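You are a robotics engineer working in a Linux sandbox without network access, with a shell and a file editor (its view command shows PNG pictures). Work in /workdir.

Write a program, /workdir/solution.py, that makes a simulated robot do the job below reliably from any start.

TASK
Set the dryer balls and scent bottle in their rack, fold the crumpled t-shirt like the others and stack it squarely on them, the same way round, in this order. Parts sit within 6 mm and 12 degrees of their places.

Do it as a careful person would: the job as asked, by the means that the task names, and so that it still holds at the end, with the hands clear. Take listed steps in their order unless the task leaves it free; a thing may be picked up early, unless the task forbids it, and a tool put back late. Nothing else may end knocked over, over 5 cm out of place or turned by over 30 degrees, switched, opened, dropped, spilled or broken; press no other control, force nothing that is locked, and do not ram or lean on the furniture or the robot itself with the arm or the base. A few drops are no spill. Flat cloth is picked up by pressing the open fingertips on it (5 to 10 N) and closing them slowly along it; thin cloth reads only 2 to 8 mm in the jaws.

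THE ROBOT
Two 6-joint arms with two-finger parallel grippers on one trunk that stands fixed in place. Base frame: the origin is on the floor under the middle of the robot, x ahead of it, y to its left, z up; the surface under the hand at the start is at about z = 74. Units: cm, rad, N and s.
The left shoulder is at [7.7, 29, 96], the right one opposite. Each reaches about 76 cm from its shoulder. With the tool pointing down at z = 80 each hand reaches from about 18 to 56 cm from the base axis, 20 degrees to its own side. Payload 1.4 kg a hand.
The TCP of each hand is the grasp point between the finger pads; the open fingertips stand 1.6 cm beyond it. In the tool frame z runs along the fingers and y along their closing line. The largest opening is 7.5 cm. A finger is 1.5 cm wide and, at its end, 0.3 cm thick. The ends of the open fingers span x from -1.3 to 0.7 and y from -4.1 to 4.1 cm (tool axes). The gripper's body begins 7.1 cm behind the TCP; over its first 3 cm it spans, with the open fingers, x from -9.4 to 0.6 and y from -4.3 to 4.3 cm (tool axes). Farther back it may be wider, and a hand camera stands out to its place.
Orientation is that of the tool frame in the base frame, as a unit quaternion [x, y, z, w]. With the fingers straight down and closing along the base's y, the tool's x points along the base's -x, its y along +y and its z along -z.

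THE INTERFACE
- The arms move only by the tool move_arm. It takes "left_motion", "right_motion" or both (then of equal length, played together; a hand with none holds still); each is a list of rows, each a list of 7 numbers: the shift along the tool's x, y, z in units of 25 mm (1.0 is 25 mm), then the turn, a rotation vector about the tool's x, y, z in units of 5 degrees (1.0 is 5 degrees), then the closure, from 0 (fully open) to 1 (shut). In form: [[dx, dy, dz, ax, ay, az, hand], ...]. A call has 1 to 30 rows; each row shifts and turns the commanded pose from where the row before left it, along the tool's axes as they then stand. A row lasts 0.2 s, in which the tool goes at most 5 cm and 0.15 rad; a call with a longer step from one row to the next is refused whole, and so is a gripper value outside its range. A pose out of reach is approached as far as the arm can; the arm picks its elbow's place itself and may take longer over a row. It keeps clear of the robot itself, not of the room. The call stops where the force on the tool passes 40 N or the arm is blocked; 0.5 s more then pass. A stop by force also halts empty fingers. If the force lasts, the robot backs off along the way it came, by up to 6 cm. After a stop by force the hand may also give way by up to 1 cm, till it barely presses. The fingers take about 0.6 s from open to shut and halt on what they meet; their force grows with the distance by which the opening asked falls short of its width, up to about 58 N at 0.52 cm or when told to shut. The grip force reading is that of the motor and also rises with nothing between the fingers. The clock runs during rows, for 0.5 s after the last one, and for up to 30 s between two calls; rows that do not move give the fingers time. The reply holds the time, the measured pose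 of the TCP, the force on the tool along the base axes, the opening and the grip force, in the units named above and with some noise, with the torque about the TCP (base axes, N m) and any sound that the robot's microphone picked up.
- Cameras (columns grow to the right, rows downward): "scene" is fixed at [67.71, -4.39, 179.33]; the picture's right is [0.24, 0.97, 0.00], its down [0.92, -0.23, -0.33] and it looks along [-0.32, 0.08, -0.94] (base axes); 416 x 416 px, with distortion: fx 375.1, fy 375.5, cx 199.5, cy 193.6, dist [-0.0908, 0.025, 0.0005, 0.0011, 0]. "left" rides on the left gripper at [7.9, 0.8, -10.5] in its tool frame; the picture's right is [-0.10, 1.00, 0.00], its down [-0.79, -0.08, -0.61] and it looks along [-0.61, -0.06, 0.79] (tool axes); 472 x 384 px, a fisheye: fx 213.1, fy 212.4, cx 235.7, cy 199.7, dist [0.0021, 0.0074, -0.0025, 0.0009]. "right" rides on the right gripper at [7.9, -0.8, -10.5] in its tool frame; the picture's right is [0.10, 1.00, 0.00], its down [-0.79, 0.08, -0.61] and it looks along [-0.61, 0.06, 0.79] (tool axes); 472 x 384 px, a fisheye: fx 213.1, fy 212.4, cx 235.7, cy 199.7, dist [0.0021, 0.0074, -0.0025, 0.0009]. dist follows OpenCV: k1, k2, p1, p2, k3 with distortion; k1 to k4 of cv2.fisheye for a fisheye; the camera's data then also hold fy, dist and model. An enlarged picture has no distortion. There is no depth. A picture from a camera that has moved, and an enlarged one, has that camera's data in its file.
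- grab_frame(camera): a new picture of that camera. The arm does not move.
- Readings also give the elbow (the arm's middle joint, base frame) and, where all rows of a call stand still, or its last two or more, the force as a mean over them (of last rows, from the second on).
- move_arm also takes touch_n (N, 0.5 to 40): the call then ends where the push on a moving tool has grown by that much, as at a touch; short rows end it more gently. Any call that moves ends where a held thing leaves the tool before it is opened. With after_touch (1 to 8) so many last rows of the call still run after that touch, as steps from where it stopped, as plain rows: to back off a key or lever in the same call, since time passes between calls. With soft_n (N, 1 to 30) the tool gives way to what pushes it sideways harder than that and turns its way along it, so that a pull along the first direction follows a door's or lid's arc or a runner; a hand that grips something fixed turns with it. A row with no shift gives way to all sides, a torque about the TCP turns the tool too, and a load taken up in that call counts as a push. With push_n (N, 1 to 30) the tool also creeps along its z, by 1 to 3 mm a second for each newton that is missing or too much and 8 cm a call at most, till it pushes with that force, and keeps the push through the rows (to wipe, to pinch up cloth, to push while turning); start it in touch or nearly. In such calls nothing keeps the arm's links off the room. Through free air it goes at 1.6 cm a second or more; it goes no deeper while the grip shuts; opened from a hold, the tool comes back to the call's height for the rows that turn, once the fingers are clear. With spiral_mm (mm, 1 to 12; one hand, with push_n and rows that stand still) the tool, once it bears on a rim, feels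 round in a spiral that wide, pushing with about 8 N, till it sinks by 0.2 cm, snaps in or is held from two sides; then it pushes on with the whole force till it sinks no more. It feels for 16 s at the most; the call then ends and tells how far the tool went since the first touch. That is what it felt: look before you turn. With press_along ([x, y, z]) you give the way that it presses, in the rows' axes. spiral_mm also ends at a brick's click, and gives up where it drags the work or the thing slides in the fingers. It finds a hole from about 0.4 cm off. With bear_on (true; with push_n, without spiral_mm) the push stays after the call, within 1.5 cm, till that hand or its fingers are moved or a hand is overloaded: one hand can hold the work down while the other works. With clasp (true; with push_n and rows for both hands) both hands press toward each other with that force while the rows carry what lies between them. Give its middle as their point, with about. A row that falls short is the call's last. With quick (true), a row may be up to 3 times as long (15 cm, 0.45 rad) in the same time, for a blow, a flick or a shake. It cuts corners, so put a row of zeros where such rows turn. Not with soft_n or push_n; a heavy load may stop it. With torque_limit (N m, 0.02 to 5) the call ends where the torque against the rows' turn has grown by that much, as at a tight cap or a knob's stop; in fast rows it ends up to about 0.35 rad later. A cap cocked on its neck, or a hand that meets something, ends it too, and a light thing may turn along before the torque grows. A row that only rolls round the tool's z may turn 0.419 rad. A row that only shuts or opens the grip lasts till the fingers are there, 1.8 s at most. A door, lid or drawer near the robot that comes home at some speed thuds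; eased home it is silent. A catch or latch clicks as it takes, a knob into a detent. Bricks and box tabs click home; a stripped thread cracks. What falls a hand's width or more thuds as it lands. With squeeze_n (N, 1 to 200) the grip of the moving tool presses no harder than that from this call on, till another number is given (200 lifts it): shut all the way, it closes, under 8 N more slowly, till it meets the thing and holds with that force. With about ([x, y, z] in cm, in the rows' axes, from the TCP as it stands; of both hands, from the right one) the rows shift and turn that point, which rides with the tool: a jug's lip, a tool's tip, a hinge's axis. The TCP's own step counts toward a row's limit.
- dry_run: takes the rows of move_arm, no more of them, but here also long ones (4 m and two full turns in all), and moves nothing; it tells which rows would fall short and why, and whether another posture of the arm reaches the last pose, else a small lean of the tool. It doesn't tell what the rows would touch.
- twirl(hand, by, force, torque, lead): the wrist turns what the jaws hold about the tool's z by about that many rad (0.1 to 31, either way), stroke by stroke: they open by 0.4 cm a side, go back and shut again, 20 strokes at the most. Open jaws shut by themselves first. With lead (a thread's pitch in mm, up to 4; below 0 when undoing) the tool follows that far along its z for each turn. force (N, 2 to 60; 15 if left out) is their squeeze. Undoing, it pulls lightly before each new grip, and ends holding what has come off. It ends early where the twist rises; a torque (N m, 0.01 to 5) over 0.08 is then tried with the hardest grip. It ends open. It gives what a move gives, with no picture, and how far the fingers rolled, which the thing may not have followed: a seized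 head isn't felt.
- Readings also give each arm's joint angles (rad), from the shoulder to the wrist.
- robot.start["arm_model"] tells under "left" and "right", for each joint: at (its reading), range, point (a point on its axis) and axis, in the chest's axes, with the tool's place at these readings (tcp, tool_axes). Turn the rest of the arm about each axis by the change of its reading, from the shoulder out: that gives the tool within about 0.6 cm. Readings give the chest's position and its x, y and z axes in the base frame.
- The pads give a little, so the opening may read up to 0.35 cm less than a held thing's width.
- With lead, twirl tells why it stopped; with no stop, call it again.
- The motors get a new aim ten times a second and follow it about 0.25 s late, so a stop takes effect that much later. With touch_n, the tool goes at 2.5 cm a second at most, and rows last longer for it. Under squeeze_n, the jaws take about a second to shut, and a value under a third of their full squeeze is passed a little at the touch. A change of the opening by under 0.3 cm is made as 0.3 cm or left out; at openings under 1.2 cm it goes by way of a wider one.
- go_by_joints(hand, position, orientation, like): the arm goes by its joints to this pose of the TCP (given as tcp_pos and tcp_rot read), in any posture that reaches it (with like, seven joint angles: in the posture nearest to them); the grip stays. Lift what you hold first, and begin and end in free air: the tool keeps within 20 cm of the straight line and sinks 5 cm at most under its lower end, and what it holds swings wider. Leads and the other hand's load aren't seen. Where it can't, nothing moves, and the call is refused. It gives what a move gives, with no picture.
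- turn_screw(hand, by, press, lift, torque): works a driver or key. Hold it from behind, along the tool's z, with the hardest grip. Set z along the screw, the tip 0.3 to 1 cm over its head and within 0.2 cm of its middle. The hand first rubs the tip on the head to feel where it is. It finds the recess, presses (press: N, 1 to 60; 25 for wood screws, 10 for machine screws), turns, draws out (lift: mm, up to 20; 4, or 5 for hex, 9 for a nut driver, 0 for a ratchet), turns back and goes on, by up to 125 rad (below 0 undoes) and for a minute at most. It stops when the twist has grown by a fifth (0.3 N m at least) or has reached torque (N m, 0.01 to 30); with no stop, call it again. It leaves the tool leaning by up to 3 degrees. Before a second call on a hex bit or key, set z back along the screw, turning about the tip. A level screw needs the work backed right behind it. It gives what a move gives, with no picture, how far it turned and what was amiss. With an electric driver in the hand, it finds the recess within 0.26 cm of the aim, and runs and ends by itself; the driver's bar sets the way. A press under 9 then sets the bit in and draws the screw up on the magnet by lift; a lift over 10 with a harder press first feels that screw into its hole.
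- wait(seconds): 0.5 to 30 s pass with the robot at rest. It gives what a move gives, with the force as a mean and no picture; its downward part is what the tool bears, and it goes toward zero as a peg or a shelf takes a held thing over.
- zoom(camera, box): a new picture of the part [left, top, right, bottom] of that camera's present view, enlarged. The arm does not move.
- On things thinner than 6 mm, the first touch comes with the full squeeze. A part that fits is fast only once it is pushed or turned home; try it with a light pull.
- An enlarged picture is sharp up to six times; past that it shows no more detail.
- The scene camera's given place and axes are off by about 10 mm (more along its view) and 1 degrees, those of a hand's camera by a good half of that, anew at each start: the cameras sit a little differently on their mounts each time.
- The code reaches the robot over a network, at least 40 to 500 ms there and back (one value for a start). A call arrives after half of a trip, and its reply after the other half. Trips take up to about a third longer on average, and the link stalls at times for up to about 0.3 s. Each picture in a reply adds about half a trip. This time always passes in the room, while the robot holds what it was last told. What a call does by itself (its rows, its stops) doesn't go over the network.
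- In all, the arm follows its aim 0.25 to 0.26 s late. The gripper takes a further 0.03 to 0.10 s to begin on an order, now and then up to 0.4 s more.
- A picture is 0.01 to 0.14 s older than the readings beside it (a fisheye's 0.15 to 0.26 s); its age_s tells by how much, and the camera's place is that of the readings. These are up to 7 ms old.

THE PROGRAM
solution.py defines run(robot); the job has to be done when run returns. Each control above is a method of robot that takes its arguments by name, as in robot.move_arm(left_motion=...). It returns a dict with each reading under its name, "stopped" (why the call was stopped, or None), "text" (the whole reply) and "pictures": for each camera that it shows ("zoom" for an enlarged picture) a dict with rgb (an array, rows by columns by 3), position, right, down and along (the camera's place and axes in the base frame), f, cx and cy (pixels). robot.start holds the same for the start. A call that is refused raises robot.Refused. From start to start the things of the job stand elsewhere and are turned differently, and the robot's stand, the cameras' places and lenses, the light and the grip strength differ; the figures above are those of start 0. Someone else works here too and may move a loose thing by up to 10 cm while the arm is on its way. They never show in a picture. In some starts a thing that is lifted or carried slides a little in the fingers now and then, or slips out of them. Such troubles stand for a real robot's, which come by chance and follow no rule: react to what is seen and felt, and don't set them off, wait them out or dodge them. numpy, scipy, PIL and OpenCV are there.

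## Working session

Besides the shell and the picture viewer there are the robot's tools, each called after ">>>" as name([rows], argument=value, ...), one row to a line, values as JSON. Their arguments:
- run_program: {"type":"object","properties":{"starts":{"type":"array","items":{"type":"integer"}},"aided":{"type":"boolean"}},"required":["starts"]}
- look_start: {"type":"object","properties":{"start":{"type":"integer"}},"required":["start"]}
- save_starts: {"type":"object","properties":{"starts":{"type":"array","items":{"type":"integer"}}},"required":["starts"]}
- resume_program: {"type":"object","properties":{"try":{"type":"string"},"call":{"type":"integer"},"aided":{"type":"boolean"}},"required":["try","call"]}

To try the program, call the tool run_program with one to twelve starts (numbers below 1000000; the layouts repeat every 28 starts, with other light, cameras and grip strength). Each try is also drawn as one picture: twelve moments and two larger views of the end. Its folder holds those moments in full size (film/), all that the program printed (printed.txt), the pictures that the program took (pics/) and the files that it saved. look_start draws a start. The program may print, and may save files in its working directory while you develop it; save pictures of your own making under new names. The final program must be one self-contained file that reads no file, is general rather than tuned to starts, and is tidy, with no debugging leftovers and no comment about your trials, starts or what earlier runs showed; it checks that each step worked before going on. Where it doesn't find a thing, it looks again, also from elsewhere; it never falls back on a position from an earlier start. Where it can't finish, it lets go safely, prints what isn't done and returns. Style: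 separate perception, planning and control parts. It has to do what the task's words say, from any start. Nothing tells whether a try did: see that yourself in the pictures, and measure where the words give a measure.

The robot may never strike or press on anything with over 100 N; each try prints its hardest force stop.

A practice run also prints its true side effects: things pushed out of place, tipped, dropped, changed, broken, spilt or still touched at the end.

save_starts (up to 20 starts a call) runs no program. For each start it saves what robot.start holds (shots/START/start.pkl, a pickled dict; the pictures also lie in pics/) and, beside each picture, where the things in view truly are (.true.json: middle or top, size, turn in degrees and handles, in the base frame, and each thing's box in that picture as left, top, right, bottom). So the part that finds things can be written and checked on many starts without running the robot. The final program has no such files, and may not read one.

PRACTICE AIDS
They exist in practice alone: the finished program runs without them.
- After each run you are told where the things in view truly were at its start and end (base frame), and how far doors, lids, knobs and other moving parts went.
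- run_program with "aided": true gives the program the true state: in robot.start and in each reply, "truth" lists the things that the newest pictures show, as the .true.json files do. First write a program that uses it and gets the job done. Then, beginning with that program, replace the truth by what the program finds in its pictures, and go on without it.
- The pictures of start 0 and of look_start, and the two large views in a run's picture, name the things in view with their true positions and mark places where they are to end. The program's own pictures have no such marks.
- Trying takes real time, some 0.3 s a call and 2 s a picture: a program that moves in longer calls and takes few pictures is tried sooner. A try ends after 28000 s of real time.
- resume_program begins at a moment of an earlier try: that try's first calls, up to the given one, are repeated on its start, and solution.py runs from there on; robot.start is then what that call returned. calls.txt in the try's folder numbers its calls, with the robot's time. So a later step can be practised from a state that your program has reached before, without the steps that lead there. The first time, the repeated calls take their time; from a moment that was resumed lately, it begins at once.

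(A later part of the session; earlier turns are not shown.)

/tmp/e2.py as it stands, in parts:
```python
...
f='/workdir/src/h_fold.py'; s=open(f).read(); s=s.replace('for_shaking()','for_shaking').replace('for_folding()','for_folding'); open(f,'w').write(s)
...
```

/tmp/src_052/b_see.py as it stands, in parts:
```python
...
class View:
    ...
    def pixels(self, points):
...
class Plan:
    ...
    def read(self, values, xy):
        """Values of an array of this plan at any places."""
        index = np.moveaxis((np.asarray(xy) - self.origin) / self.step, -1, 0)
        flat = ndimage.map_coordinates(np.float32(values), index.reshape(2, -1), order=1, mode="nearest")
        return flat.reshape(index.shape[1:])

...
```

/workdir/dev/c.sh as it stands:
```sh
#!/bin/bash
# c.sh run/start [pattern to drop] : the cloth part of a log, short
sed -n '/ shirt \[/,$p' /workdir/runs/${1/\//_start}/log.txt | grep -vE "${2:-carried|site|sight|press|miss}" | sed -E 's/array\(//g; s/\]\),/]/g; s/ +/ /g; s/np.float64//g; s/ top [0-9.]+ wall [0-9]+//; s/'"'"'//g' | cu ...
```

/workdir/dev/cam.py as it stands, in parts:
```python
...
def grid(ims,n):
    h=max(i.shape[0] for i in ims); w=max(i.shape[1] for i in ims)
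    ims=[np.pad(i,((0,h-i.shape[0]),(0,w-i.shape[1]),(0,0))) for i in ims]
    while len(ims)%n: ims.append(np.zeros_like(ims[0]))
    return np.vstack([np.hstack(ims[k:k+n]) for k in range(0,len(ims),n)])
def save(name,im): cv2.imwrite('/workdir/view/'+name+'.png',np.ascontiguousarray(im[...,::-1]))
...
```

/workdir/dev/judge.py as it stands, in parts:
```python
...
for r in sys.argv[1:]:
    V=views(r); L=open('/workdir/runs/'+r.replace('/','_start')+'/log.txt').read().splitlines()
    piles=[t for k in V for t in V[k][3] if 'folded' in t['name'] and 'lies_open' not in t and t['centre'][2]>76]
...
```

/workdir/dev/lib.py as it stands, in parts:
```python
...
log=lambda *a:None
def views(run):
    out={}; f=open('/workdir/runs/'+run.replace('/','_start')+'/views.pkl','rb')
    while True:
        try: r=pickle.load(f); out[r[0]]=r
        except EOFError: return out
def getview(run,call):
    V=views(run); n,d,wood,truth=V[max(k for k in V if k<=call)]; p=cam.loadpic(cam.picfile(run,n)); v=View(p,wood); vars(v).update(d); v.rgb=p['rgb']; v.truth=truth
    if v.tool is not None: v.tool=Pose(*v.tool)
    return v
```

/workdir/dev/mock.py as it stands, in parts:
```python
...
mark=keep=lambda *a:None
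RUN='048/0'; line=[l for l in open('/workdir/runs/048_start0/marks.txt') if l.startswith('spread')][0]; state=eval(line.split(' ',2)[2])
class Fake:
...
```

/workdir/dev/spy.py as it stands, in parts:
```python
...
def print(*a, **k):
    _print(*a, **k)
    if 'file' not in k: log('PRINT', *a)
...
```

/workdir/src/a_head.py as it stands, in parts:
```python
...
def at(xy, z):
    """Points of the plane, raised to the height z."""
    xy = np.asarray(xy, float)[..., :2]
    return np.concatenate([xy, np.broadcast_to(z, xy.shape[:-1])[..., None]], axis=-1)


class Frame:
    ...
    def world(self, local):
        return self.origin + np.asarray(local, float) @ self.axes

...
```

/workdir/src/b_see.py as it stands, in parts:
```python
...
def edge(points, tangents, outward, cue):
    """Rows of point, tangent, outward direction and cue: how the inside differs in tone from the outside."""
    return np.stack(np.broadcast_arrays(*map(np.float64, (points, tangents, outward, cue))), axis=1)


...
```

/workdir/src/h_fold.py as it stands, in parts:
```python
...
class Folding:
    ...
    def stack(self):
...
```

```bash
cd /workdir/dev; cat > strips.py <<'EOF'
import sys
from lib import *
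# strips.py run/start ... : the shirt after each fold (at each 'strip'/'package' line), rectified in the shirt's frame
def topview(v, F, s=4):
    a=50-(np.arange(56*s)+.5)/s; b=26-(np.arange(52*s)+.5)/s; P=F.world(np.stack(np.meshgrid(a,b,indexing='ij'),-1)); uv=v.pixels(at(P,74.8)).astype(np.float32)
    im=cv2.remap(v.rgb,uv[...,0],uv[...,1],cv2.INTER_CUBIC); im=(255*(im/255.)**.7).astype(np.uint8)
    for y in (-9.5,9.5): cv2.line(im,(int((26-y)*s),0),(int((26-y)*s),12),(255,0,0),1); cv2.line(im,(int((26-y)*s),56*s-12),(int((26-y)*s),56*s),(255,0,0),1)
    return im
ims=[]
for r in sys.argv[1:]:
    d='/workdir/runs/'+r.replace('/','_start'); L=open(d+'/log.txt').read().splitlines()
    marks=[l for l in open(d+'/marks.txt') if l.startswith('sides')]
    if not marks: continue
    F=eval(marks[-1].split(' ',2)[2])['fold']['frame']; n0=int(marks[-1].split()[1])
    ns=[int(l.split()[0]) for l in L if (' strip [' in l or ' package ' in l) and int(l.split()[0])>=n0][:6]
    row=[topview(getview(r,n),F) for n in ns]
    for im,n in zip(row,ns): cv2.putText(im,'%s:%d'%(r,n),(4,14),0,.45,(255,255,0))
    ims+=row+[0*row[0]]*(6-len(row))
cam.save('a',cam.grid(ims,6))
EOF
python strips.py 054/4 054/5 054/6 054/14 054/18
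```

```text
(no output)
```

View /workdir/view/a.png

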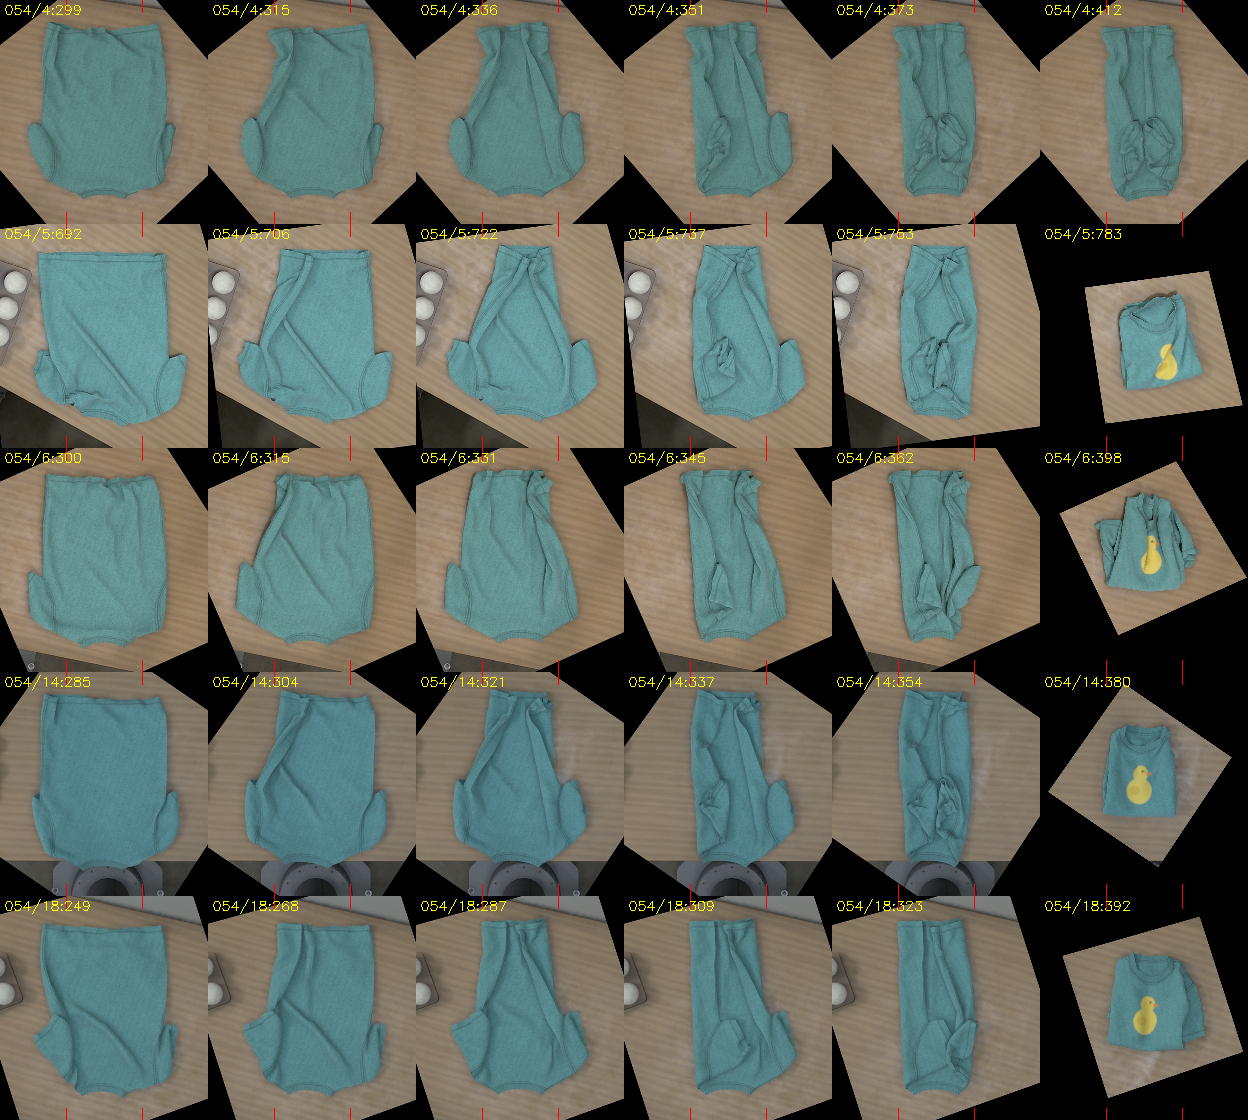

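```bash
cd /workdir/dev; ./c.sh 054/18 'site|sight|press' 230 | awk '$1>=320' | head -50; echo; ./c.sh 054/4 'site|sight|press' 230 | awk '$1>=370' | head -50
```

```text
323 484.0 strip [ 28.3 -22. ] [ -9. -9.3 -10.5 -9.8 -9.2 -8.2 -7.2] [8.2 8.6 8.7 9.1 9.4 9.2 9.7] TRUE c [ 49. -17.5 74.9] open 0.50 neck [ 30. -21.4 74.2]
324 484.0 gap 4.0 margin 3.0
324 484.0 half [ 28.3 -22.1] 13.1 strip 43.7 {left: [ 28.1, -14.7, 74. ] right: [ 31.3, -28.8, 74. ])}
329 497.0 pinch {left: ([ 28.1, -14.7] 273, 31, 0.6), right: ([ 31.3, -28.8] 293, -24, 0.7)}
337 505.2 miss left [-0.1 1.1 -0. ] 1.00 z 74.4
338 505.2 miss right [-0.1 0. 0. ] 0.93 z 73.3
347 514.3 miss left [ 0. 0.7 -0. ] 1.00 z 74.5
348 520.6 shut [0.19, 0.0]
354 525.9 miss right [-1.4 -0.2 0. ] 0.93 z 73.4
362 533.2 miss right [ 0.4 0.2 -0. ] 0.93 z 73.2
363 535.9 shut [0.0]
369 541.3 miss right [-1. -0.1 -0. ] 1.00 z 73.4
377 548.5 miss right [ 0.1 -0.1 0. ] 1.00 z 73.2
378 551.4 shut [0.21]
379 553.9 carried {left: ([ 0. , 0.2, -1.2] 0.19), right: ([-0.1, 0.4, -0.2] 0.21)}
380 553.9 hem 30.0 aside -1.8 TRUE c [ 38.1 -20.7 79.8] open 0.38 neck [ 27. -21.4 92. ]
382 558.8 carried {left: ([ 0.4, -0.1, 0.6] 0.19), right: ([ 0.5, -0. , 0.5] 0.21)}
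385 562.1 !! STOP stopped in row 4 (right hand): the force on the tool passed its limit at 40 N (the readings are from after the stop); the commanded pose is now the measured one {left: [59.9, -7.5, 86.6])}
385 562.1 PRINT Clearing the table: the arm was stopped in row 4 (right hand): the force on the tool passed its limit at 40 N (the readings are from after the stop).
389 572.4 pile [ 34.9 -66. ] 32.5 match 0.78 1.00 TRUE-seen [1.5 2.7] -3.5
392 576.1 package [ 51.4 -20.4] 8.1 size [24.3 24.4] fill 0.82 grip [ -5.8 -10.6] TRUE c [ 49.3 -18.6 75.4] open 0.32 neck [ 62.4 -15.8 74.2]
392 576.1 direction 55
393 576.1 pinch {right: ([ 47.1, -31.7] -20, 0, 1.0)}
400 586.1 miss right [ 0.1 -0.2 0. ] 1.00 z 73.8
401 588.8 shut [0.34]
403 595.1 carried {right: ([ 0.1, -1.4, 1.4] 0.32)}
405 595.9 held ON PILE centre [4.5 8.3] neck [13.1 1.8] corners [ -8.7 -9.3 -0.3 -11.3 16.6 22.5 -1.6 19.4] hem [17.4 16.2 12.8 11.7]
411 603.4 end ON PILE centre [4.3 8.1] neck [12.8 1.8] corners [ -8. -11.6 2.2 -10.1 15.9 22.2 -2.3 18.8] hem [16.9 16. 12.5 11.5]
411 603.4 PRINT Done.

373 491.5 strip [26.5 -3.7] [-7.9 -9.3 -9.9 -9.9 -9.4 -8.2 -7.4] [ 8.2 8.4 8.5 9.1 9.2 9.4 10.7] TRUE c [48. -0.8 75.1] open 0.48 neck [28.1 -4.2 74.2]
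374 491.5 gap 4.6 margin 3.0
374 491.5 half [26.6 -3.8] 9.2 strip 43.6 {left: [27.5, 3.6, 74. ] right: [ 30.2, -10.5, 74. ])}
379 503.7 pinch {left: ([27.5, 3.6] 269, 24, 0.8), right: ([ 30.2, -10.5] 289, -31, 0.6)}
387 511.6 miss left [ 0.5 0.5 -0. ] 1.00 z 73.3
388 511.6 miss right [ 0.3 -0.3 -0. ] 0.73 z 73.8
389 514.8 shut [0.0, 0.2]
397 521.6 miss left [-0.7 0. 0. ] 1.00 z 73.4
398 523.9 shut [0.0]
406 530.8 miss left [ 0. -0.4 0. ] 1.00 z 73.4
407 533.5 shut [0.0]
407 533.5 PRINT Folding the shirt in half: the left hand holds no cloth.
412 540.8 strip [26.2 -4.7] [-7.5 -9. -9.2 -9.2 -8.9 -7.9 -7.6] [ 9. 9.4 9.6 10. 10. 9.8 10.6] TRUE c [47.1 -0.8 75. ] open 0.49 neck [27.5 -4.9 74.2]
413 540.8 gap 6.3 margin 3.0
413 540.8 half [26.2 -4.7] 11.1 strip 43.5 {left: [26.5, 2.7, 74. ] right: [ 30.9, -11.1, 74. ])}
418 552.6 pinch {left: ([26.5, 2.7] 271, 24, 0.8), right: ([ 30.9, -11.1] 291, -31, 0.6)}
426 560.1 miss left [-0. -0.1 0. ] 1.00 z 73.3
427 560.1 miss right [-0. 0. -0.] 0.80 z 73.8
428 563.1 shut [0.0, 0.22]
436 569.8 miss left [-0.2 0.4 -0. ] 1.00 z 73.3
437 572.5 shut [0.16]
438 574.9 carried {left: ([ 0.5, 0.4, -1. ] 0.14), right: ([-0.1, -0.2, -0.5] 0.2)}
439 574.9 hem 30.1 aside -0.6 TRUE c [36.7 -3.1 79.5] open 0.39 neck [23.5 -5.4 92.6]
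441 579.9 carried {left: ([ 0.4, -0. , -0.1] 0.14), right: ([-0.3, 0.1, 0.5] 0.22)}
446 596.2 pile [ 48.9 -39.5] 15.9 match 0.83 1.00 TRUE-seen [ 0.3 -0. ] 0.1
449 600.1 package [45.9 -0.8] 15.1 size [21.6 19.8] fill 0.91 grip [-9.1 -7.6] TRUE c [45.5 -1.1 75.7] open 0.26 neck [52.6 1.3 77.1]
449 600.1 direction 33
450 600.1 pinch {right: ([ 39.1, -10.5] -35, 0, 0.9)}
456 609.3 miss right [-0.2 -0. -0. ] 1.00 z 74.6
457 611.8 shut [0.49]
458 617.8 carried {right: ([ 0.2, 0.3, -0.3] 0.43)}
460 618.6 held ON PILE centre [-3.4 1. ] neck [7.8 3.6] corners [ -8. -9.4 7.2 -7.5 6.9 10.3 -13.5 8.4] hem [ 6.7 6.1 6.6 -1.9]
465 626.8 !! STOP stopped in row 12 (right hand): the arm was blocked; the commanded pose is now the measured one {right: [ 22. , -56.6, 96.1])}
468 628.4 end ON PILE centre [-3.3 1.2] neck [7.8 3.7] corners [-10. -9. 7.3 -7.5 6.9 10.4 -13.5 8.4] hem [ 6.7 6.1 6.6 -1.9]
468 628.4 PRINT Done.
```

```bash
cd /workdir/dev; cat > t34.py <<'EOF'
import re,glob,sys,numpy as np
rows=[]
for d in sorted(glob.glob('/workdir/runs/05[134]_start*')):
    try: L=open(d+'/log.txt').read().splitlines()
    except: continue
    kind='spread'
    for i,l in enumerate(L):
        if ' shirt [' in l: kind='spread'
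        if ' strip [' in l: kind='flap'
        if '  half [' in l: kind='half'
        if ' package ' in l: kind='stack'
        if '  pinch {' in l:
            P=re.findall(r"'(left|right)': \(array\(\[ *(-?[\d.]+), *(-?[\d.]+) *\]\), (-?\d+), (-?\d+)",l)
            sh=[];pr={}
            for m in L[i+1:]:
                if 'carried' in m or 'PRINT' in m: break
                if '  press' in m and not sh:
                    for h,a,b in re.findall(r"'(left|right)': 'lag (-?[\d.]+) F (-?\d+)",m): pr[h]=(a,b)
                if '  shut' in m: sh.append(eval(m.split('shut')[1]))
            if sh:
                for k,p in enumerate(P): rows.append((kind,d[-11:],l.split()[0],p,sh[0][k],len(sh),pr.get(p[0])))
for kind in ('spread','flap','half','stack'):
    R=[r for r in rows if r[0]==kind]; print(kind,len(R),'failed',sum(r[4]<.1 for r in R))
    for r in R:
        if r[4]<.1 or kind=='half': print('  ',*r[1:3],*r[3],*r[4:])
EOF
python t34.py
```

```text
spread 128 failed 5
   /054_start1 366 left 58.2 -8.7 -9 44 0.0 2 ('1.9', '6')
   054_start11 237 left 28.3 2.6 38 -12 0.02 2 ('1.1', '6')
   /054_start3 279 right 33.3 -14.2 48 0 0.08 2 ('1.1', '7')
   /054_start5 278 left 53.6 -13. -22 44 0.0 3 ('2.7', '8')
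   /054_start5 673 left 58.2 -5.3 -22 38 0.0 1 ('3.4', '9')
flap 35 failed 0
half 18 failed 3
   /054_start1 669 left 31.8 10.5 262 24 0.23 1 ('1.7', '16')
   /054_start1 669 right 30.7 -4. 282 -31 0.26 1 ('2.1', '10')
   054_start11 389 left 25.8 -2.7 253 31 0.79 1 ('2.0', '15')
   054_start11 419 left 36.6 0.1 273 24 0.29 1 ('1.7', '6')
   054_start11 444 left 34.1 -4. 249 24 0.34 1 ('1.7', '7')
   054_start11 444 right 49.2 -21.4 269 -31 0.31 1 ('1.7', '7')
   054_start18 329 left 28.1 -14.7 273 31 0.19 3 ('2.0', '10')
   054_start18 329 right 31.3 -28.8 293 -24 0.0 3 ('1.1', '6')
   054_start23 301 left 28.9 -0.1 265 24 0.22 1 ('1.9', '14')
   054_start23 301 right 30.5 -14.5 285 -31 0.19 1 ('1.2', '9')
   054_start26 323 left 28.1 3.4 263 24 0.18 1 ('1.4', '16')
   054_start26 323 right 28.5 -11. 283 -31 0.22 1 ('1.3', '9')
   /054_start4 379 left 27.5 3.6 269 24 0.0 3 ('1.5', '20')
   /054_start4 379 right 30.2 -10.5 289 -31 0.2 3 ('1.2', '9')
   /054_start4 418 left 26.5 2.7 271 24 0.0 2 ('1.6', '23')
   /054_start4 418 right 30.9 -11.1 291 -31 0.22 2 ('1.2', '6')
   /054_start5 761 right 35.2 -43.2 298 -38 0.18 1 ('4.3', '6')
   /054_start6 368 left 32.4 -17.1 272 31 0.16 1 ('2.1', '10')
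stack 8 failed 0
```

```bash
cd /workdir/dev; for s in 4 5 14 23 26 6 1; do echo "== $s"; ./c.sh 054/$s 'XXX' 210 | sed -n '/ package /,$p' | grep -E 'package|direction|end ON|carried' | cut -d' ' -f3- | sed 's/TRUE c/T/'; grep ' pile \[' ../runs/054_start$s/log.txt | tail -1 | cut -c10-; done; python judge.py 054/4 054/5 054/14 054/23 054/26 054/6
```

```text
== 4
package [45.9 -0.8] 15.1 size [21.6 19.8] fill 0.91 grip [-9.1 -7.6] T [45.5 -1.1 75.7] open 0.26 neck [52.6 1.3 77.1]
direction 33
carried {right: ([ 0.2, 0.3, -0.3] 0.43)}
end ON PILE centre [-3.3 1.2] neck [7.8 3.7] corners [-10. -9. 7.3 -7.5 6.9 10.4 -13.5 8.4] hem [ 6.7 6.1 6.6 -1.9]
 pile [ 48.9 -39.5] 15.9 match 0.83 1.00 TRUE-seen [ 0.3 -0. ] 0.1
== 5
package [ 48.2 -30.2] 42.8 size [22. 19.7] fill 0.88 grip [-8.8 -7.9] T [ 47.8 -29. 75.7] open 0.25 neck [ 56.2 -21.8 76.7]
direction 31
carried {right: ([0. , 0.1, 2.8] 0.54)}
end ON PILE centre [-2.1 -1.5] neck [ 9.2 -2.2] corners [ 8.3 -9.8 10.1 3.3 -10. 9. -12.3 -9.3] hem [ 6. -2.5 4.4 -5.5]
6 pile [ 47.2 -74.5] 332.2 match 0.92 1.00 TRUE-seen [ 0.4 -0.4] 0.8
== 14
package [52.5 0.8] -0.0 size [23. 18.4] fill 0.89 grip [-9.9 -7.1] T [50.5 1.7 75.6] open 0.25 neck [63.1 0.3 74.2]
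direction 25
carried {right: ([-0.1, 0.1, -0.4] 0.54)}
 pile [ 59.9 -43.4] 357.2 match 0.89 1.00 TRUE-seen [-0.   0.5] -0.2
== 23
package [49.7 -5.5] 7.7 size [22.4 21.1] fill 0.85 grip [-9.3 -9. ] T [47.9 -5. 75.5] open 0.27 neck [60.7 -4.8 74.9]
direction 36
carried {right: ([ 0.4, 0.1, -0.3] 0.36)}
end ON PILE centre [-4.5 2.9] neck [8. 2.5] corners [-11.6 -7.9 7.5 -3.8 5.4 11.5 -13.9 11.1] hem [4.5 7.6 5.4 0.6]
 pile [ 50.5 -43.7] -2.6 match 0.92 1.00 TRUE-seen [0.1 0.6] 4.6
== 26
package [49.3 -0.4] 14.8 size [22.7 20.6] fill 0.85 grip [-9.1 -8.6] T [48.4 -0.4 75.5] open 0.26 neck [60.6 0.8 74.2]
direction 36
carried {right: ([ 0.1, 0.1, -0.2] 0.81)}
end ON PILE centre [-4.6 0.4] neck [7.3 1.9] corners [-11.3 -10.4 8.7 -4.2 3.9 10.8 -15. 7.2] hem [ 3.4 1.2 3.8 -4.5]
 pile [ 48.4 -41.4] 2.9 match 0.85 1.00 TRUE-seen [0.  0.5] -1.9
== 6
package [ 55.1 -21. ] 18.5 size [24.6 24.2] fill 0.75 grip [-9.2 -6.4] T [ 53.8 -19.6 75.6] open 0.29 neck [ 65.8 -18.4 76.2]
direction 27
carried {right: ([ 0. , -0. , 0.4] 0.25)}
end ON PILE centre [-1.5 6.3] neck [11. 3.2] corners [-12.7 -5.4 2. -9.7 5.6 21.7 -9.4 17.9] hem [ 5.9 20.7 2.8 1.8]
 pile [ 50.  -64.6] 5.7 match 0.93 1.00 TRUE-seen [ 0.8 -0.4] 2.3
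== 1
package [49.9 7.3] 3.7 size [21.7 23.3] fill 0.79 grip [-8.4 -9.6] T [49.2 6.7 75.8] open 0.28 neck [57.6 3.6 76.3]
direction 43
carried {right: ([-0.3, -0.3, 0.6] 0.76)}
end ON PILE centre [-3.6 -1.3] neck [ 6.6 -5.2] corners [-11.3 -11.1 8. -9.5 2.9 9.6 -12.9 7.2] hem [ 2.4 0.9 2.7 -0.6]
 pile [ 51.9 -48.5] 6.0 match 0.91 1.00 TRUE-seen [0.2 0.5] 2.0
```

```bash
cd /workdir/dev; cat > t35.py <<'EOF'
import re,glob,numpy as np
for d in sorted(glob.glob('/workdir/runs/054_start*')):
    out=[]
    for l in open(d+'/log.txt'):
        if ' shirt [' in l:
            v=list(map(float,re.findall(r'-?\d+\.?\d*',l)))
            # n t cx cy area colx coly head mis bx by bh bmis  c(3) open neck(3)
            if len(v)>19 and v[4]>700: out.append('%d:%.2f/%.2f(%.0f,%.2f)'%(v[0],v[8],v[12],np.hypot(v[5]-v[17],v[6]-v[18]),v[16]))
    print(d[-7:],' '.join(out))
EOF
python t35.py
```

```text
_start0 183:0.09/1.14(2,0.77) 221:0.11/0.59(2,0.83) 244:0.14/0.94(2,0.75) 273:0.27/1.08(2,0.80) 316:0.53/1.65(26,0.73) 356:0.40/0.88(10,0.75) 375:0.11/0.50(1,0.86) 389:0.11/0.51(1,0.86) 403:0.11/0.50(1,0.86) 417:0.11/0.51(1,0.86) 431:0.11/0.50(1,0.86) 445:0.10/0.51(1,0.86) 459:0.11/0.51(1,0.86) 473:0.11/0.51(1,0.86) 491:0.10/0.50(1,0.86) 505:0.11/0.51(1,0.86) 548:0.52/1.21(23,0.73) 567:0.48/1.37(13,0.71) 590:0.44/2.12(29,0.56)
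_start1 477:0.49/1.72(18,0.66) 518:0.50/0.83(2,0.75) 546:0.47/0.87(6,0.77) 573:0.41/0.70(6,0.72) 592:0.33/0.77(6,0.76)
start11 209:0.11/1.32(3,0.74) 236:0.27/0.72(2,0.82) 277:0.16/0.91(2,0.74) 294:0.15/0.69(2,0.81) 316:0.18/0.83(2,0.89)
start14 200:0.20/1.29(0,0.73) 234:0.14/0.45(1,0.84) 266:0.12/0.69(1,0.89) 283:0.14/0.49(1,0.88)
start18 226:0.33/1.94(1,0.55) 247:0.29/0.51(2,0.81)
start22 
start23 191:0.12/1.26(0,0.75) 212:0.14/0.43(2,0.81)
start26 227:0.15/1.23(1,0.77) 247:0.16/0.66(2,0.86)
_start3 228:0.19/1.37(1,0.75) 278:0.25/0.81(1,0.83) 335:0.58/0.94(41,0.82) 353:0.56/2.09(20,0.61) 381:0.41/0.63(10,0.76) 438:0.33/1.16(18,0.83) 467:0.30/1.09(17,0.83) 548:0.37/0.69(28,0.82) 569:0.43/0.56(3,0.81) 611:0.46/0.83(7,0.85) 622:0.43/0.50(5,0.85) 666:0.30/0.71(6,0.83) 728:0.45/0.67(6,0.84) 797:0.44/0.99(9,0.72) 841:0.53/1.89(19,0.61) 867:0.39/1.09(9,0.74) 902:0.43/1.65(7,0.62) 936:0.35/1.99(23,0.56)
_start4 264:0.08/1.34(2,0.76) 297:0.12/0.38(2,0.82)
_start5 277:0.32/2.24(4,0.52) 325:0.34/2.28(20,0.53) 338:0.33/2.00(4,0.55) 374:0.33/2.00(4,0.55) 425:0.29/1.56(11,0.68) 444:0.32/1.42(7,0.74) 480:0.35/1.59(16,0.67) 497:0.16/1.87(3,0.56) 516:0.37/1.00(29,0.80) 534:0.63/0.81(38,0.74) 551:0.42/0.86(38,0.79) 573:0.44/0.73(39,0.81) 591:0.55/0.76(40,0.80) 602:0.54/0.76(40,0.80) 629:0.52/0.87(7,0.74) 648:0.44/0.76(4,0.84) 665:0.38/0.62(3,0.83) 690:0.30/0.71(3,0.84)
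_start6 277:0.18/1.94(1,0.62) 298:0.08/0.45(2,0.83)
```

View /workdir/view/a.png

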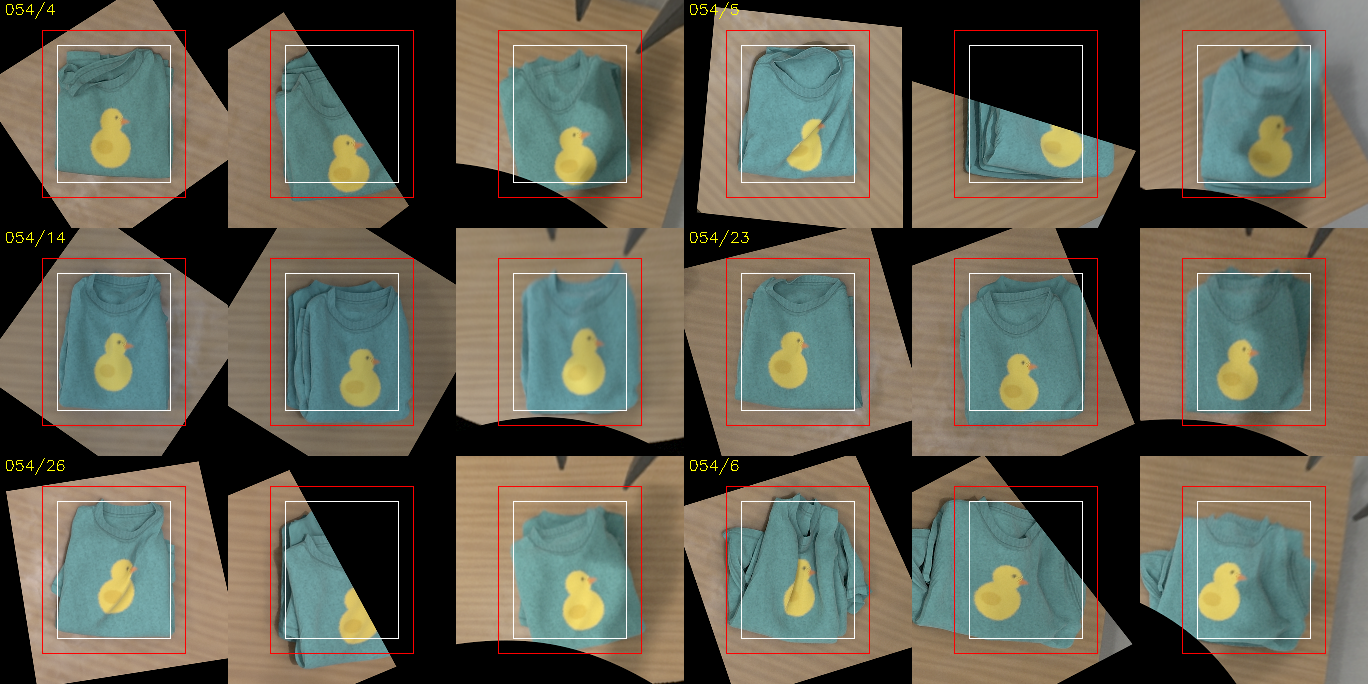

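```bash
cd /workdir/dev; sed -n '1,/ shirt \[/p' ../runs/054_start1/log.txt | grep -vE ' ball |seat |site' | sed -E 's/array\(//g; s/ +/ /g; s/np.float64//g' | cut -c1-215 | head -70
```

```text
 6 5.5 rack [57.1 29. ] 80.0 0.6089664697647095
 8 11.1 rack close [59.6 29.3 75. ] 0.84 scene [57.1 29.1 74. ] true-seen [-0.6 -0.2 -0.1]
 19 16.2 bottle candidates [(1.69, [57.0, -33.0]), (1.63, [56.0, -33.0])]
 19 16.2 survey [ 30.2 91.2 -76. 47.2] balls 6 [0 0 0 0 0 0] [ 56.5 -33. 74. ]
 21 26.5 bottle right [ 56.5 -33. 74. ] tilt 0 score 1.3 seen [-0.6 0.9 0.4] 0.74 true-seen [-0.9 -0.1 2.8]
 37 55.9 bottle left [37.2 6. 74. ] tilt 0 score 1.6 seen [ 1.4 -1.2 -0.4] 0.85 true-seen [-0.4 0.4 3.6]
 46 69.1 socket tilt 14 14 score 1.3 foot [-1.2 -0. 3.5]
 48 70.0 way [-2.2 -0.1 -5.9] slid [-0.1 -0. 0. ] up [-0.3 0. 0.9] 0.99 0.99 TRUE middle-socket [ 0.1 -0. 6.2] tilt 16
 50 72.4 way [-0.8 0.2 -1.8] slid [-0. -0. 0.] up [-0.3 0. 1. ] 0.99 0.99 TRUE middle-socket [-1.1 -0.1 2.6] tilt 9
 53 76.9 down [ 1.3 0. -0.5] [-1.2, -0.6, 1.4]
 60 86.0 swept 6 [ 0.4 -0. -0.8] [5.0, -0.4, 6.4]
 61 86.0 way [-0.7 0.1 -0.1] slid [ 0. -0. -0.] up [-0.4 0. 0.9] 0.99 0.99 TRUE middle-socket [-1.3 -0. 0.1] tilt 18
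 63 88.5 way [ 4.7 0.4 -5.4] slid [-0.2 -0.1 -0.1] up [-0.2 -0. 1. ] 0.99 0.99 TRUE middle-socket [-5.7 -0.2 4.8] tilt 8
 65 91.0 way [-0.9 0. -2.5] slid [-0. -0. -0.1] up [-0.3 -0. 0.9] 0.99 0.99 TRUE middle-socket [-0.7 0.2 2.7] tilt 11
 69 96.4 down [ 1.2 0.1 -0.3] [1.6, -0.5, 3.2]
 70 97.7 swept 1 [ 1.1 -0. -1.1] [4.1, 0.2, 1.9]
 71 97.7 way [-1.6 0. 1. ] slid [-0.1 0. -0. ] up [-0.3 0. 0.9] 0.98 0.98 TRUE middle-socket [-0.4 0.2 -0.9] tilt 14
 71 97.7 right True slack 1.1
 76 103.9 socket: top [-0.3 -0.8 4.9] [ 0. -0.1 1. ] 0.76 0.83 TRUE middle-socket [ 0.1 0.1 -1.3] tilt 0
 76 103.9 cap offset None TRUE middle-socket [ 0.1 0.1 -1.3] tilt 0
 79 107.7 again [ 0.3 0.1 -0.3] 0.75
 82 110.8 again [ 0.5 -0.3 -0.7] 0.78
 84 113.6 way [-1.2 -0. 0.7] slid [-1.2 -0.1 -0.7] up [-0.2 0.1 1. ] 0.84 0.96 TRUE middle-socket [ 0.2 0.2 -1.2] tilt 4
 84 113.6 right True slack 0.3
 89 119.2 socket: top [-0.6 -0.7 5. ] [-0.2 -0. 1. ] 0.74 0.86 TRUE middle-socket [ 0.1 -0. -1.3] tilt 0
 89 119.2 cap offset None TRUE middle-socket [ 0.1 -0. -1.3] tilt 0
 92 122.9 again [ 1.2 -0.2 -0.1] 0.77
 98 130.0 way [-0.5 0.3 -3.4] slid [ 0.1 -0.2 -0.5] up [-0.2 0. 1. ] 0.95 0.97 TRUE middle-socket [-0.6 -0. 2.9] tilt 2
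100 131.9 way [-1.4 0.2 -2.6] slid [-0.1 -0.2 -0.3] up [-0.3 0. 1. ] 0.97 0.97 TRUE middle-socket [-0.2 0.1 2.6] tilt 2
105 138.4 down [ 1.1 0.1 -0.1] [-0.3, -0.3, 3.1]
112 147.5 swept 6 [ 0.3 0.1 -0.2] [4.4, -0.3, 5.6]
113 147.5 way [-1.1 0. -0.6] slid [-0. -0.2 -0.2] up [-0.4 0. 0.9] 0.97 0.97 TRUE middle-socket [-0.9 0.4 0.1] tilt 12
115 149.9 way [ 4.9 -0. -3.7] slid [-0.2 -0.2 -0.1] up [-0.2 0. 1. ] 0.95 0.97 TRUE middle-socket [-6.1 0.1 3.2] tilt 2
117 152.3 way [-1.6 -0.1 -3.1] slid [-0.1 -0.3 -0.2] up [-0.3 0.1 1. ] 0.97 0.98 TRUE middle-socket [-0. 0.4 3. ] tilt 3
121 157.8 down [1. 0.1 0.1] [-0.5, 0.4, 7.3]
128 167.0 swept 6 [0.2 0. 0. ] [4.0, 0.1, 8.8]
129 167.0 way [-0.9 -0.2 -0.8] slid [-0.1 -0.2 -0.2] up [-0.4 0. 0.9] 0.96 0.98 TRUE middle-socket [-1.2 0.4 0.1] tilt 12
131 169.4 way [ 4.5 0.3 -3.4] slid [-0. -0.2 -0.2] up [-0.3 0. 1. ] 0.95 0.97 TRUE middle-socket [-6.3 0.1 3.1] tilt 2
133 172.0 way [-0.9 0. -3.5] slid [-0.1 -0.2 -0.2] up [-0.3 0. 1. ] 0.97 0.98 TRUE middle-socket [-0.6 0.4 3.4] tilt 2
138 178.2 down [ 1. -0.2 -0. ] [0.1, 0.5, 6.2]
145 187.2 swept 6 [ 0.2 -0.3 -0. ] [5.2, 0.5, 7.1]
146 187.2 way [-0.7 -0.1 -0.9] slid [-0.1 -0.2 -0.2] up [-0.4 0. 0.9] 0.95 0.97 TRUE middle-socket [-1.1 0.4 0.1] tilt 11
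148 189.6 way [ 4.5 0.5 -3.6] slid [-0.1 -0.2 -0.2] up [-0.2 -0. 1. ] 0.96 0.97 TRUE middle-socket [-6.2 0.1 3.2] tilt 2
150 192.1 way [-1. -0.1 -3.2] slid [-0.2 -0.1 -0.2] up [-0.3 0. 1. ] 0.96 0.97 TRUE middle-socket [-0.6 0.4 3.2] tilt 3
154 197.6 down [1.1 0.4 0. ] [-0.2, -1.3, 6.7]
161 206.6 swept 6 [ 0.3 0.4 -0. ] [3.7, -0.8, 9.7]
162 206.6 way [-1.2 -0.3 -0.5] slid [-0.1 -0.2 -0.2] up [-0.4 0.1 0.9] 0.95 0.97 TRUE middle-socket [-1. 0.7 0.1] tilt 12
163 208.8 PRINT Racking a bottle: the bottle does not go into its socket.
179 223.2 bottle candidates [(1.53, [37.0, 6.0]), (0.64, [63.0, 12.0])]
179 223.2 survey [ 30.2 91.2 -76. 47.2] balls 6 [0 0 0 0 0 0] [36.6 6.4 74. ]
181 232.9 bottle left [36.6 6.4 74. ] tilt 0 score 1.6 seen [ 0.4 0.2 -0.7] 0.91 true-seen [-0.7 0.6 3.9]
187 243.1 socket tilt 14 14 score 1.3 foot [-0.7 -0. 4. ]
189 244.0 way [-1.9 0. -5.3] slid [-0.1 -0. -0.1] up [-0.3 -0. 0.9] 0.99 0.99 TRUE middle-socket [-0.2 0.3 5.8] tilt 14
191 246.2 way [-0.7 -0.1 -1.9] slid [-0.1 -0. -0.2] up [-0.2 0. 1. ] 0.97 0.98 TRUE middle-socket [-1.2 0.2 2.9] tilt 8
194 250.7 down [ 1.5 0.1 -0.4] [1.9, 0.3, 1.5]
201 259.1 swept 6 [ 0.4 -0. -0.9] [6.0, 0.8, 7.0]
202 259.1 way [-1.3 -0.2 0.2] slid [-0.1 -0.1 -0.1] up [-0.3 -0. 0.9] 0.98 0.98 TRUE middle-socket [-1.3 0.2 0.1] tilt 16
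202 259.1 right True slack 4.1
207 265.0 socket: top [-1.2 0.3 5.2] [-0.3 0.1 1. ] 0.60 0.81 TRUE middle-socket [ 2.7 0.9 -2. ] tilt 90
207 265.0 cap offset None TRUE middle-socket [ 2.7 0.9 -2. ] tilt 90
212 270.5 again [ 1.6 -0.2 -0.9] 0.74
216 274.4 again [ 1.4 -0.2 0.7] 0.76
218 277.0 way [-2.6 -1.4 1.1] slid [-1.1 -0.4 0.3] up [-0.4 -0.1 0.9] 0.79 0.87 TRUE middle-socket [ 2.8 1.7 -2. ] tilt 90
218 277.0 right True slack 1.8
223 283.5 socket: top [-0.1 0.2 5. ] [-0.1 0.1 1. ] 0.61 0.63 TRUE middle-socket [ 2.8 2.1 -2. ] tilt 90
225 288.2 cap offset [ 0.7 -0.3] TRUE middle-socket [ 2.8 2.1 -2. ] tilt 90
332 469.9 rack match 0.54
341 481.5 survey [ 30.2 91.2 -76. 47.2] balls 1 [1 1 1 1 1 0] [49.1 31.3 74.5]
345 487.8 again [-0.4 -0. 0.3] 0.64
358 505.3 survey [ 30.2 91.2 -76. 47.2] balls 0 [1 1 1 1 1 1] [49.1 31.3 74.5]
```

```bash
cd /workdir/dev; cat m.py; sed -n '/^def find_bottle/,$p' ../src/b_see.py; python m.py 054/1:76,89,207,223,225 054/1:358 n=3
```

```text
import sys,glob
from cam import *
# m.py run:pic ... [c=l,t,r,b] [s=scale] [n=cols]
o=dict(c='0,0,472,384',s='0.85',n='4'); ims=[]
for a in sys.argv[1:]:
    if '=' in a: o[a[0]]=a[2:]
for a in sys.argv[1:]:
    if '=' in a: continue
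    r,ps=a.split(':'); r=r.replace('/','_start')
    for p in ps.split(','):
        f=picfile(r,int(p)); l,t,rr,b=map(int,o['c'].split(',')); im=cv2.imread(f)[...,::-1]
        im=im[t:b,l:rr] if im.shape[1]==472 else cv2.resize(im,(b-t,b-t),interpolation=cv2.INTER_AREA)
        s=float(o['s']); im=cv2.resize(im,None,fx=s,fy=s,interpolation=cv2.INTER_CUBIC if s>1 else cv2.INTER_AREA); im=(255*(im/255.)**.75).astype(np.uint8)
        cv2.putText(im,a.split(':')[0][-6:]+':'+p,(4,14),0,.45,(255,255,0)); ims.append(im)
save('a',grid(ims,min(int(o['n']),len(ims))))
def find_bottle(view, centre, half, allowed=lambda xy: True, floor=TABLE_Z):
    """The likely places of the upright bottle's foot, the best first, each with its match from 0 to 1."""
    plan, likeness = bottle_map(view, centre, half, floor, 0.15 if np.max(half) < 15 else 0.25)
    places = plan.peaks(likeness * allowed(plan.xy), 0.15, 3.0)[:6]
    return [(at(place, floor), float(plan.read(likeness, place))) for place in places]


def fit_bottle(view, foot, spread=0.6, up=UP, sway=0.04):
    """The place of the bottle's foot near a guess, the direction of its axis, and the match."""
    waist, turn, match = fit_edges(view, bottle_edges(view, foot, up), foot + 4.0 * up, 3 * (spread,) + (sway, sway, 0.01), 0.3)
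    return waist - 4.0 * turn @ up, turn @ up, match


def fit_ball(view, centre):
    """The place of a ball's middle near a guess, and the match."""
    place, _, match = fit_edges(view, ball_edge(view, centre), centre, (0.9, 0.9, 0.9, 0.001, 0.001, 0.001))
    return place, match


def fit_rack(view, rack, filled, spot):
    """Where the view shows a spot on the rack's top, the turn that levels the view, and the match."""
    return fit_edges(view, rack_edges(view, rack, filled), at(rack.world(spot), RACK_Z), (1.2, 1.2, 0.9, 0.06, 0.06, 0.06))
```

View /workdir/view/a.png

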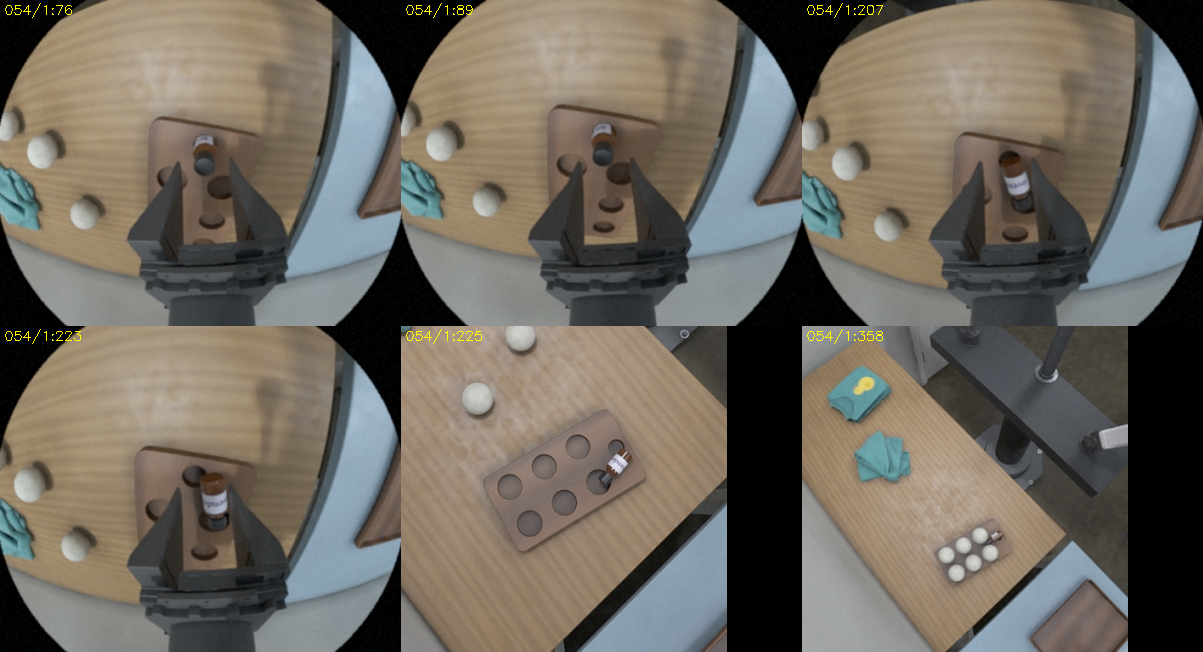

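```bash
cd /workdir/dev; sed -n '/^def fit_edges/,/^def find_bottle/p' ../src/b_see.py | head -210
```

```text
def fit_edges(view, edges, pivot, spread, widest=0.6):
    """Fits a model's edges to the picture, by a shift and a turn (rad) about the pivot of the given spread.

    Gives where the pivot truly is, the turn as a matrix, and the match from 0 to 1."""
    points, tangents, outward, cues = np.moveaxis(edges, 1, 0)
    normals = np.cross(tangents, points - view.position)
    normals *= (np.sign((normals * outward).sum(axis=1)) / length(normals))[:, None]
    random = np.random.default_rng(0)
    best, scatter = np.zeros(6), np.diag(np.square(spread))
    for count, gap in zip((2500, 2000) + 6 * (700,), np.geomspace(widest, 0.14, 8)):
        seen = view.sees(pivot + best[:3] + (points - pivot) @ turn_about(best[3:]).T)
        if seen.sum() < 8:
            return pivot, np.eye(3), 0.0
        tries = random.multivariate_normal(best, scatter, count)
        turns = Rotation.from_rotvec(tries[:, 3:]).as_matrix().transpose(0, 2, 1)
        inner, outer = (view.tone_at(pivot + tries[:, None, :3] + (points + side * normals - pivot)[seen] @ turns)
                        for side in (-gap, gap))
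        contrast = np.where(cues[seen].any(axis=1), ((outer - inner) * cues[seen]).sum(axis=2),
                            3.0 * length(outer - inner))
        before_cloth = 4.0 * np.minimum(outer[..., 2] - inner[..., 2], 2 * (outer[..., 2] - 0.3)) * (inner[..., 2] < 0.3)
        match = np.tanh(np.where(before_cloth > 0, np.maximum(before_cloth, contrast), contrast)).mean(axis=1)
        order = np.argsort(0.006 * ((tries / spread) ** 2).sum(axis=1) - match)
        elite = tries[order[:30]]
        best, scatter = elite[:10].mean(axis=0), 1.6 * np.cov(elite.T)
    return pivot + best[:3], turn_about(best[3:]), float(match[order[0]])


def filled_seats(view, rack):
    """For each seat: whether a ball sits in it."""
    plan = Plan(view, rack.origin, 16.0, SEATED_BALL_Z, 0.3)
    seats = at(rack.world(SEATS), SEATED_BALL_Z)
    filled = plan.read(plan.ring_mean(plan.white(), 0.0, 1.6)[0], seats[:, :2]) > 0.6
    for index in np.flatnonzero(filled):
        ray, _, good = outline_ball(view, seats[index])
        filled[index] = good < 0.4 or length(view.onto(ray, SEATED_BALL_Z) - seats[index]) < 1.2
    return filled


def cap_map(plan):
    """How much each cell looks like the middle of the bottle's cap."""
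    grey = plan.neutral() * ramp(plan.light, 0.25, -0.05)
    cap, share = plan.ring_mean(grey, 0.0, CAP_RADIUS)
    return np.maximum(cap - plan.ring_mean(grey, CAP_RADIUS + 0.1, CAP_RADIUS + 1.0)[0], 0.0) * (share > 0.7)


def cap_offset(view, rack, filled):
    """How far the cap of the bottle in the rack lies beside the socket's axis, seen from high above, or None."""
    hole = fit_edges(view, rack_edges(view, rack, filled), at(rack.world(SOCKET), RACK_Z),
                     (0.8, 0.8, 0.3, 0.003, 0.003, 0.03), 0.3)[0]
    plan = Plan(view, hole, 4.0, hole[2] - SOCKET_DEPTH + (CAP_FOOT + BOTTLE_HEIGHT) / 2, 0.1)
    caps = plan.peaks(cap_map(plan) * (length(plan.xy - hole[:2]) < 3.0), 0.25, 3.0)
    return caps[0] - hole[:2] if caps else None


def bottle_map(view, centre, half, floor, step):
    """A plan, and how much each of its cells looks like the place of an upright bottle standing at floor."""
    top = Plan(view, centre, half, floor + BOTTLE_HEIGHT, step)
    body = 0.0
    for height in (0.6, 4.0):
        plan = Plan(view, centre, half, floor + height, step)
        around = cv2.medianBlur(np.uint8(np.clip(plan.light * 60 + 150, 0, 255)), int(4.5 / step) * 2 + 1)
        odd = np.maximum.reduce([ramp((around - 150.0) / 60 - plan.light, 0.08, 0.3), plan.neutral(),
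                                 ramp(plan.green, -0.05, -0.14)]) * (1 - plan.teal())
        body += plan.ring_mean(odd, 0.0, BOTTLE_RADIUS)[0]
        body -= plan.ring_mean(odd, BOTTLE_RADIUS + 0.1, BOTTLE_RADIUS + 1.0)[0]
    return top, np.sqrt(cap_map(top) * np.maximum(body / 2, 0))


def find_bottle(view, centre, half, allowed=lambda xy: True, floor=TABLE_Z):
```

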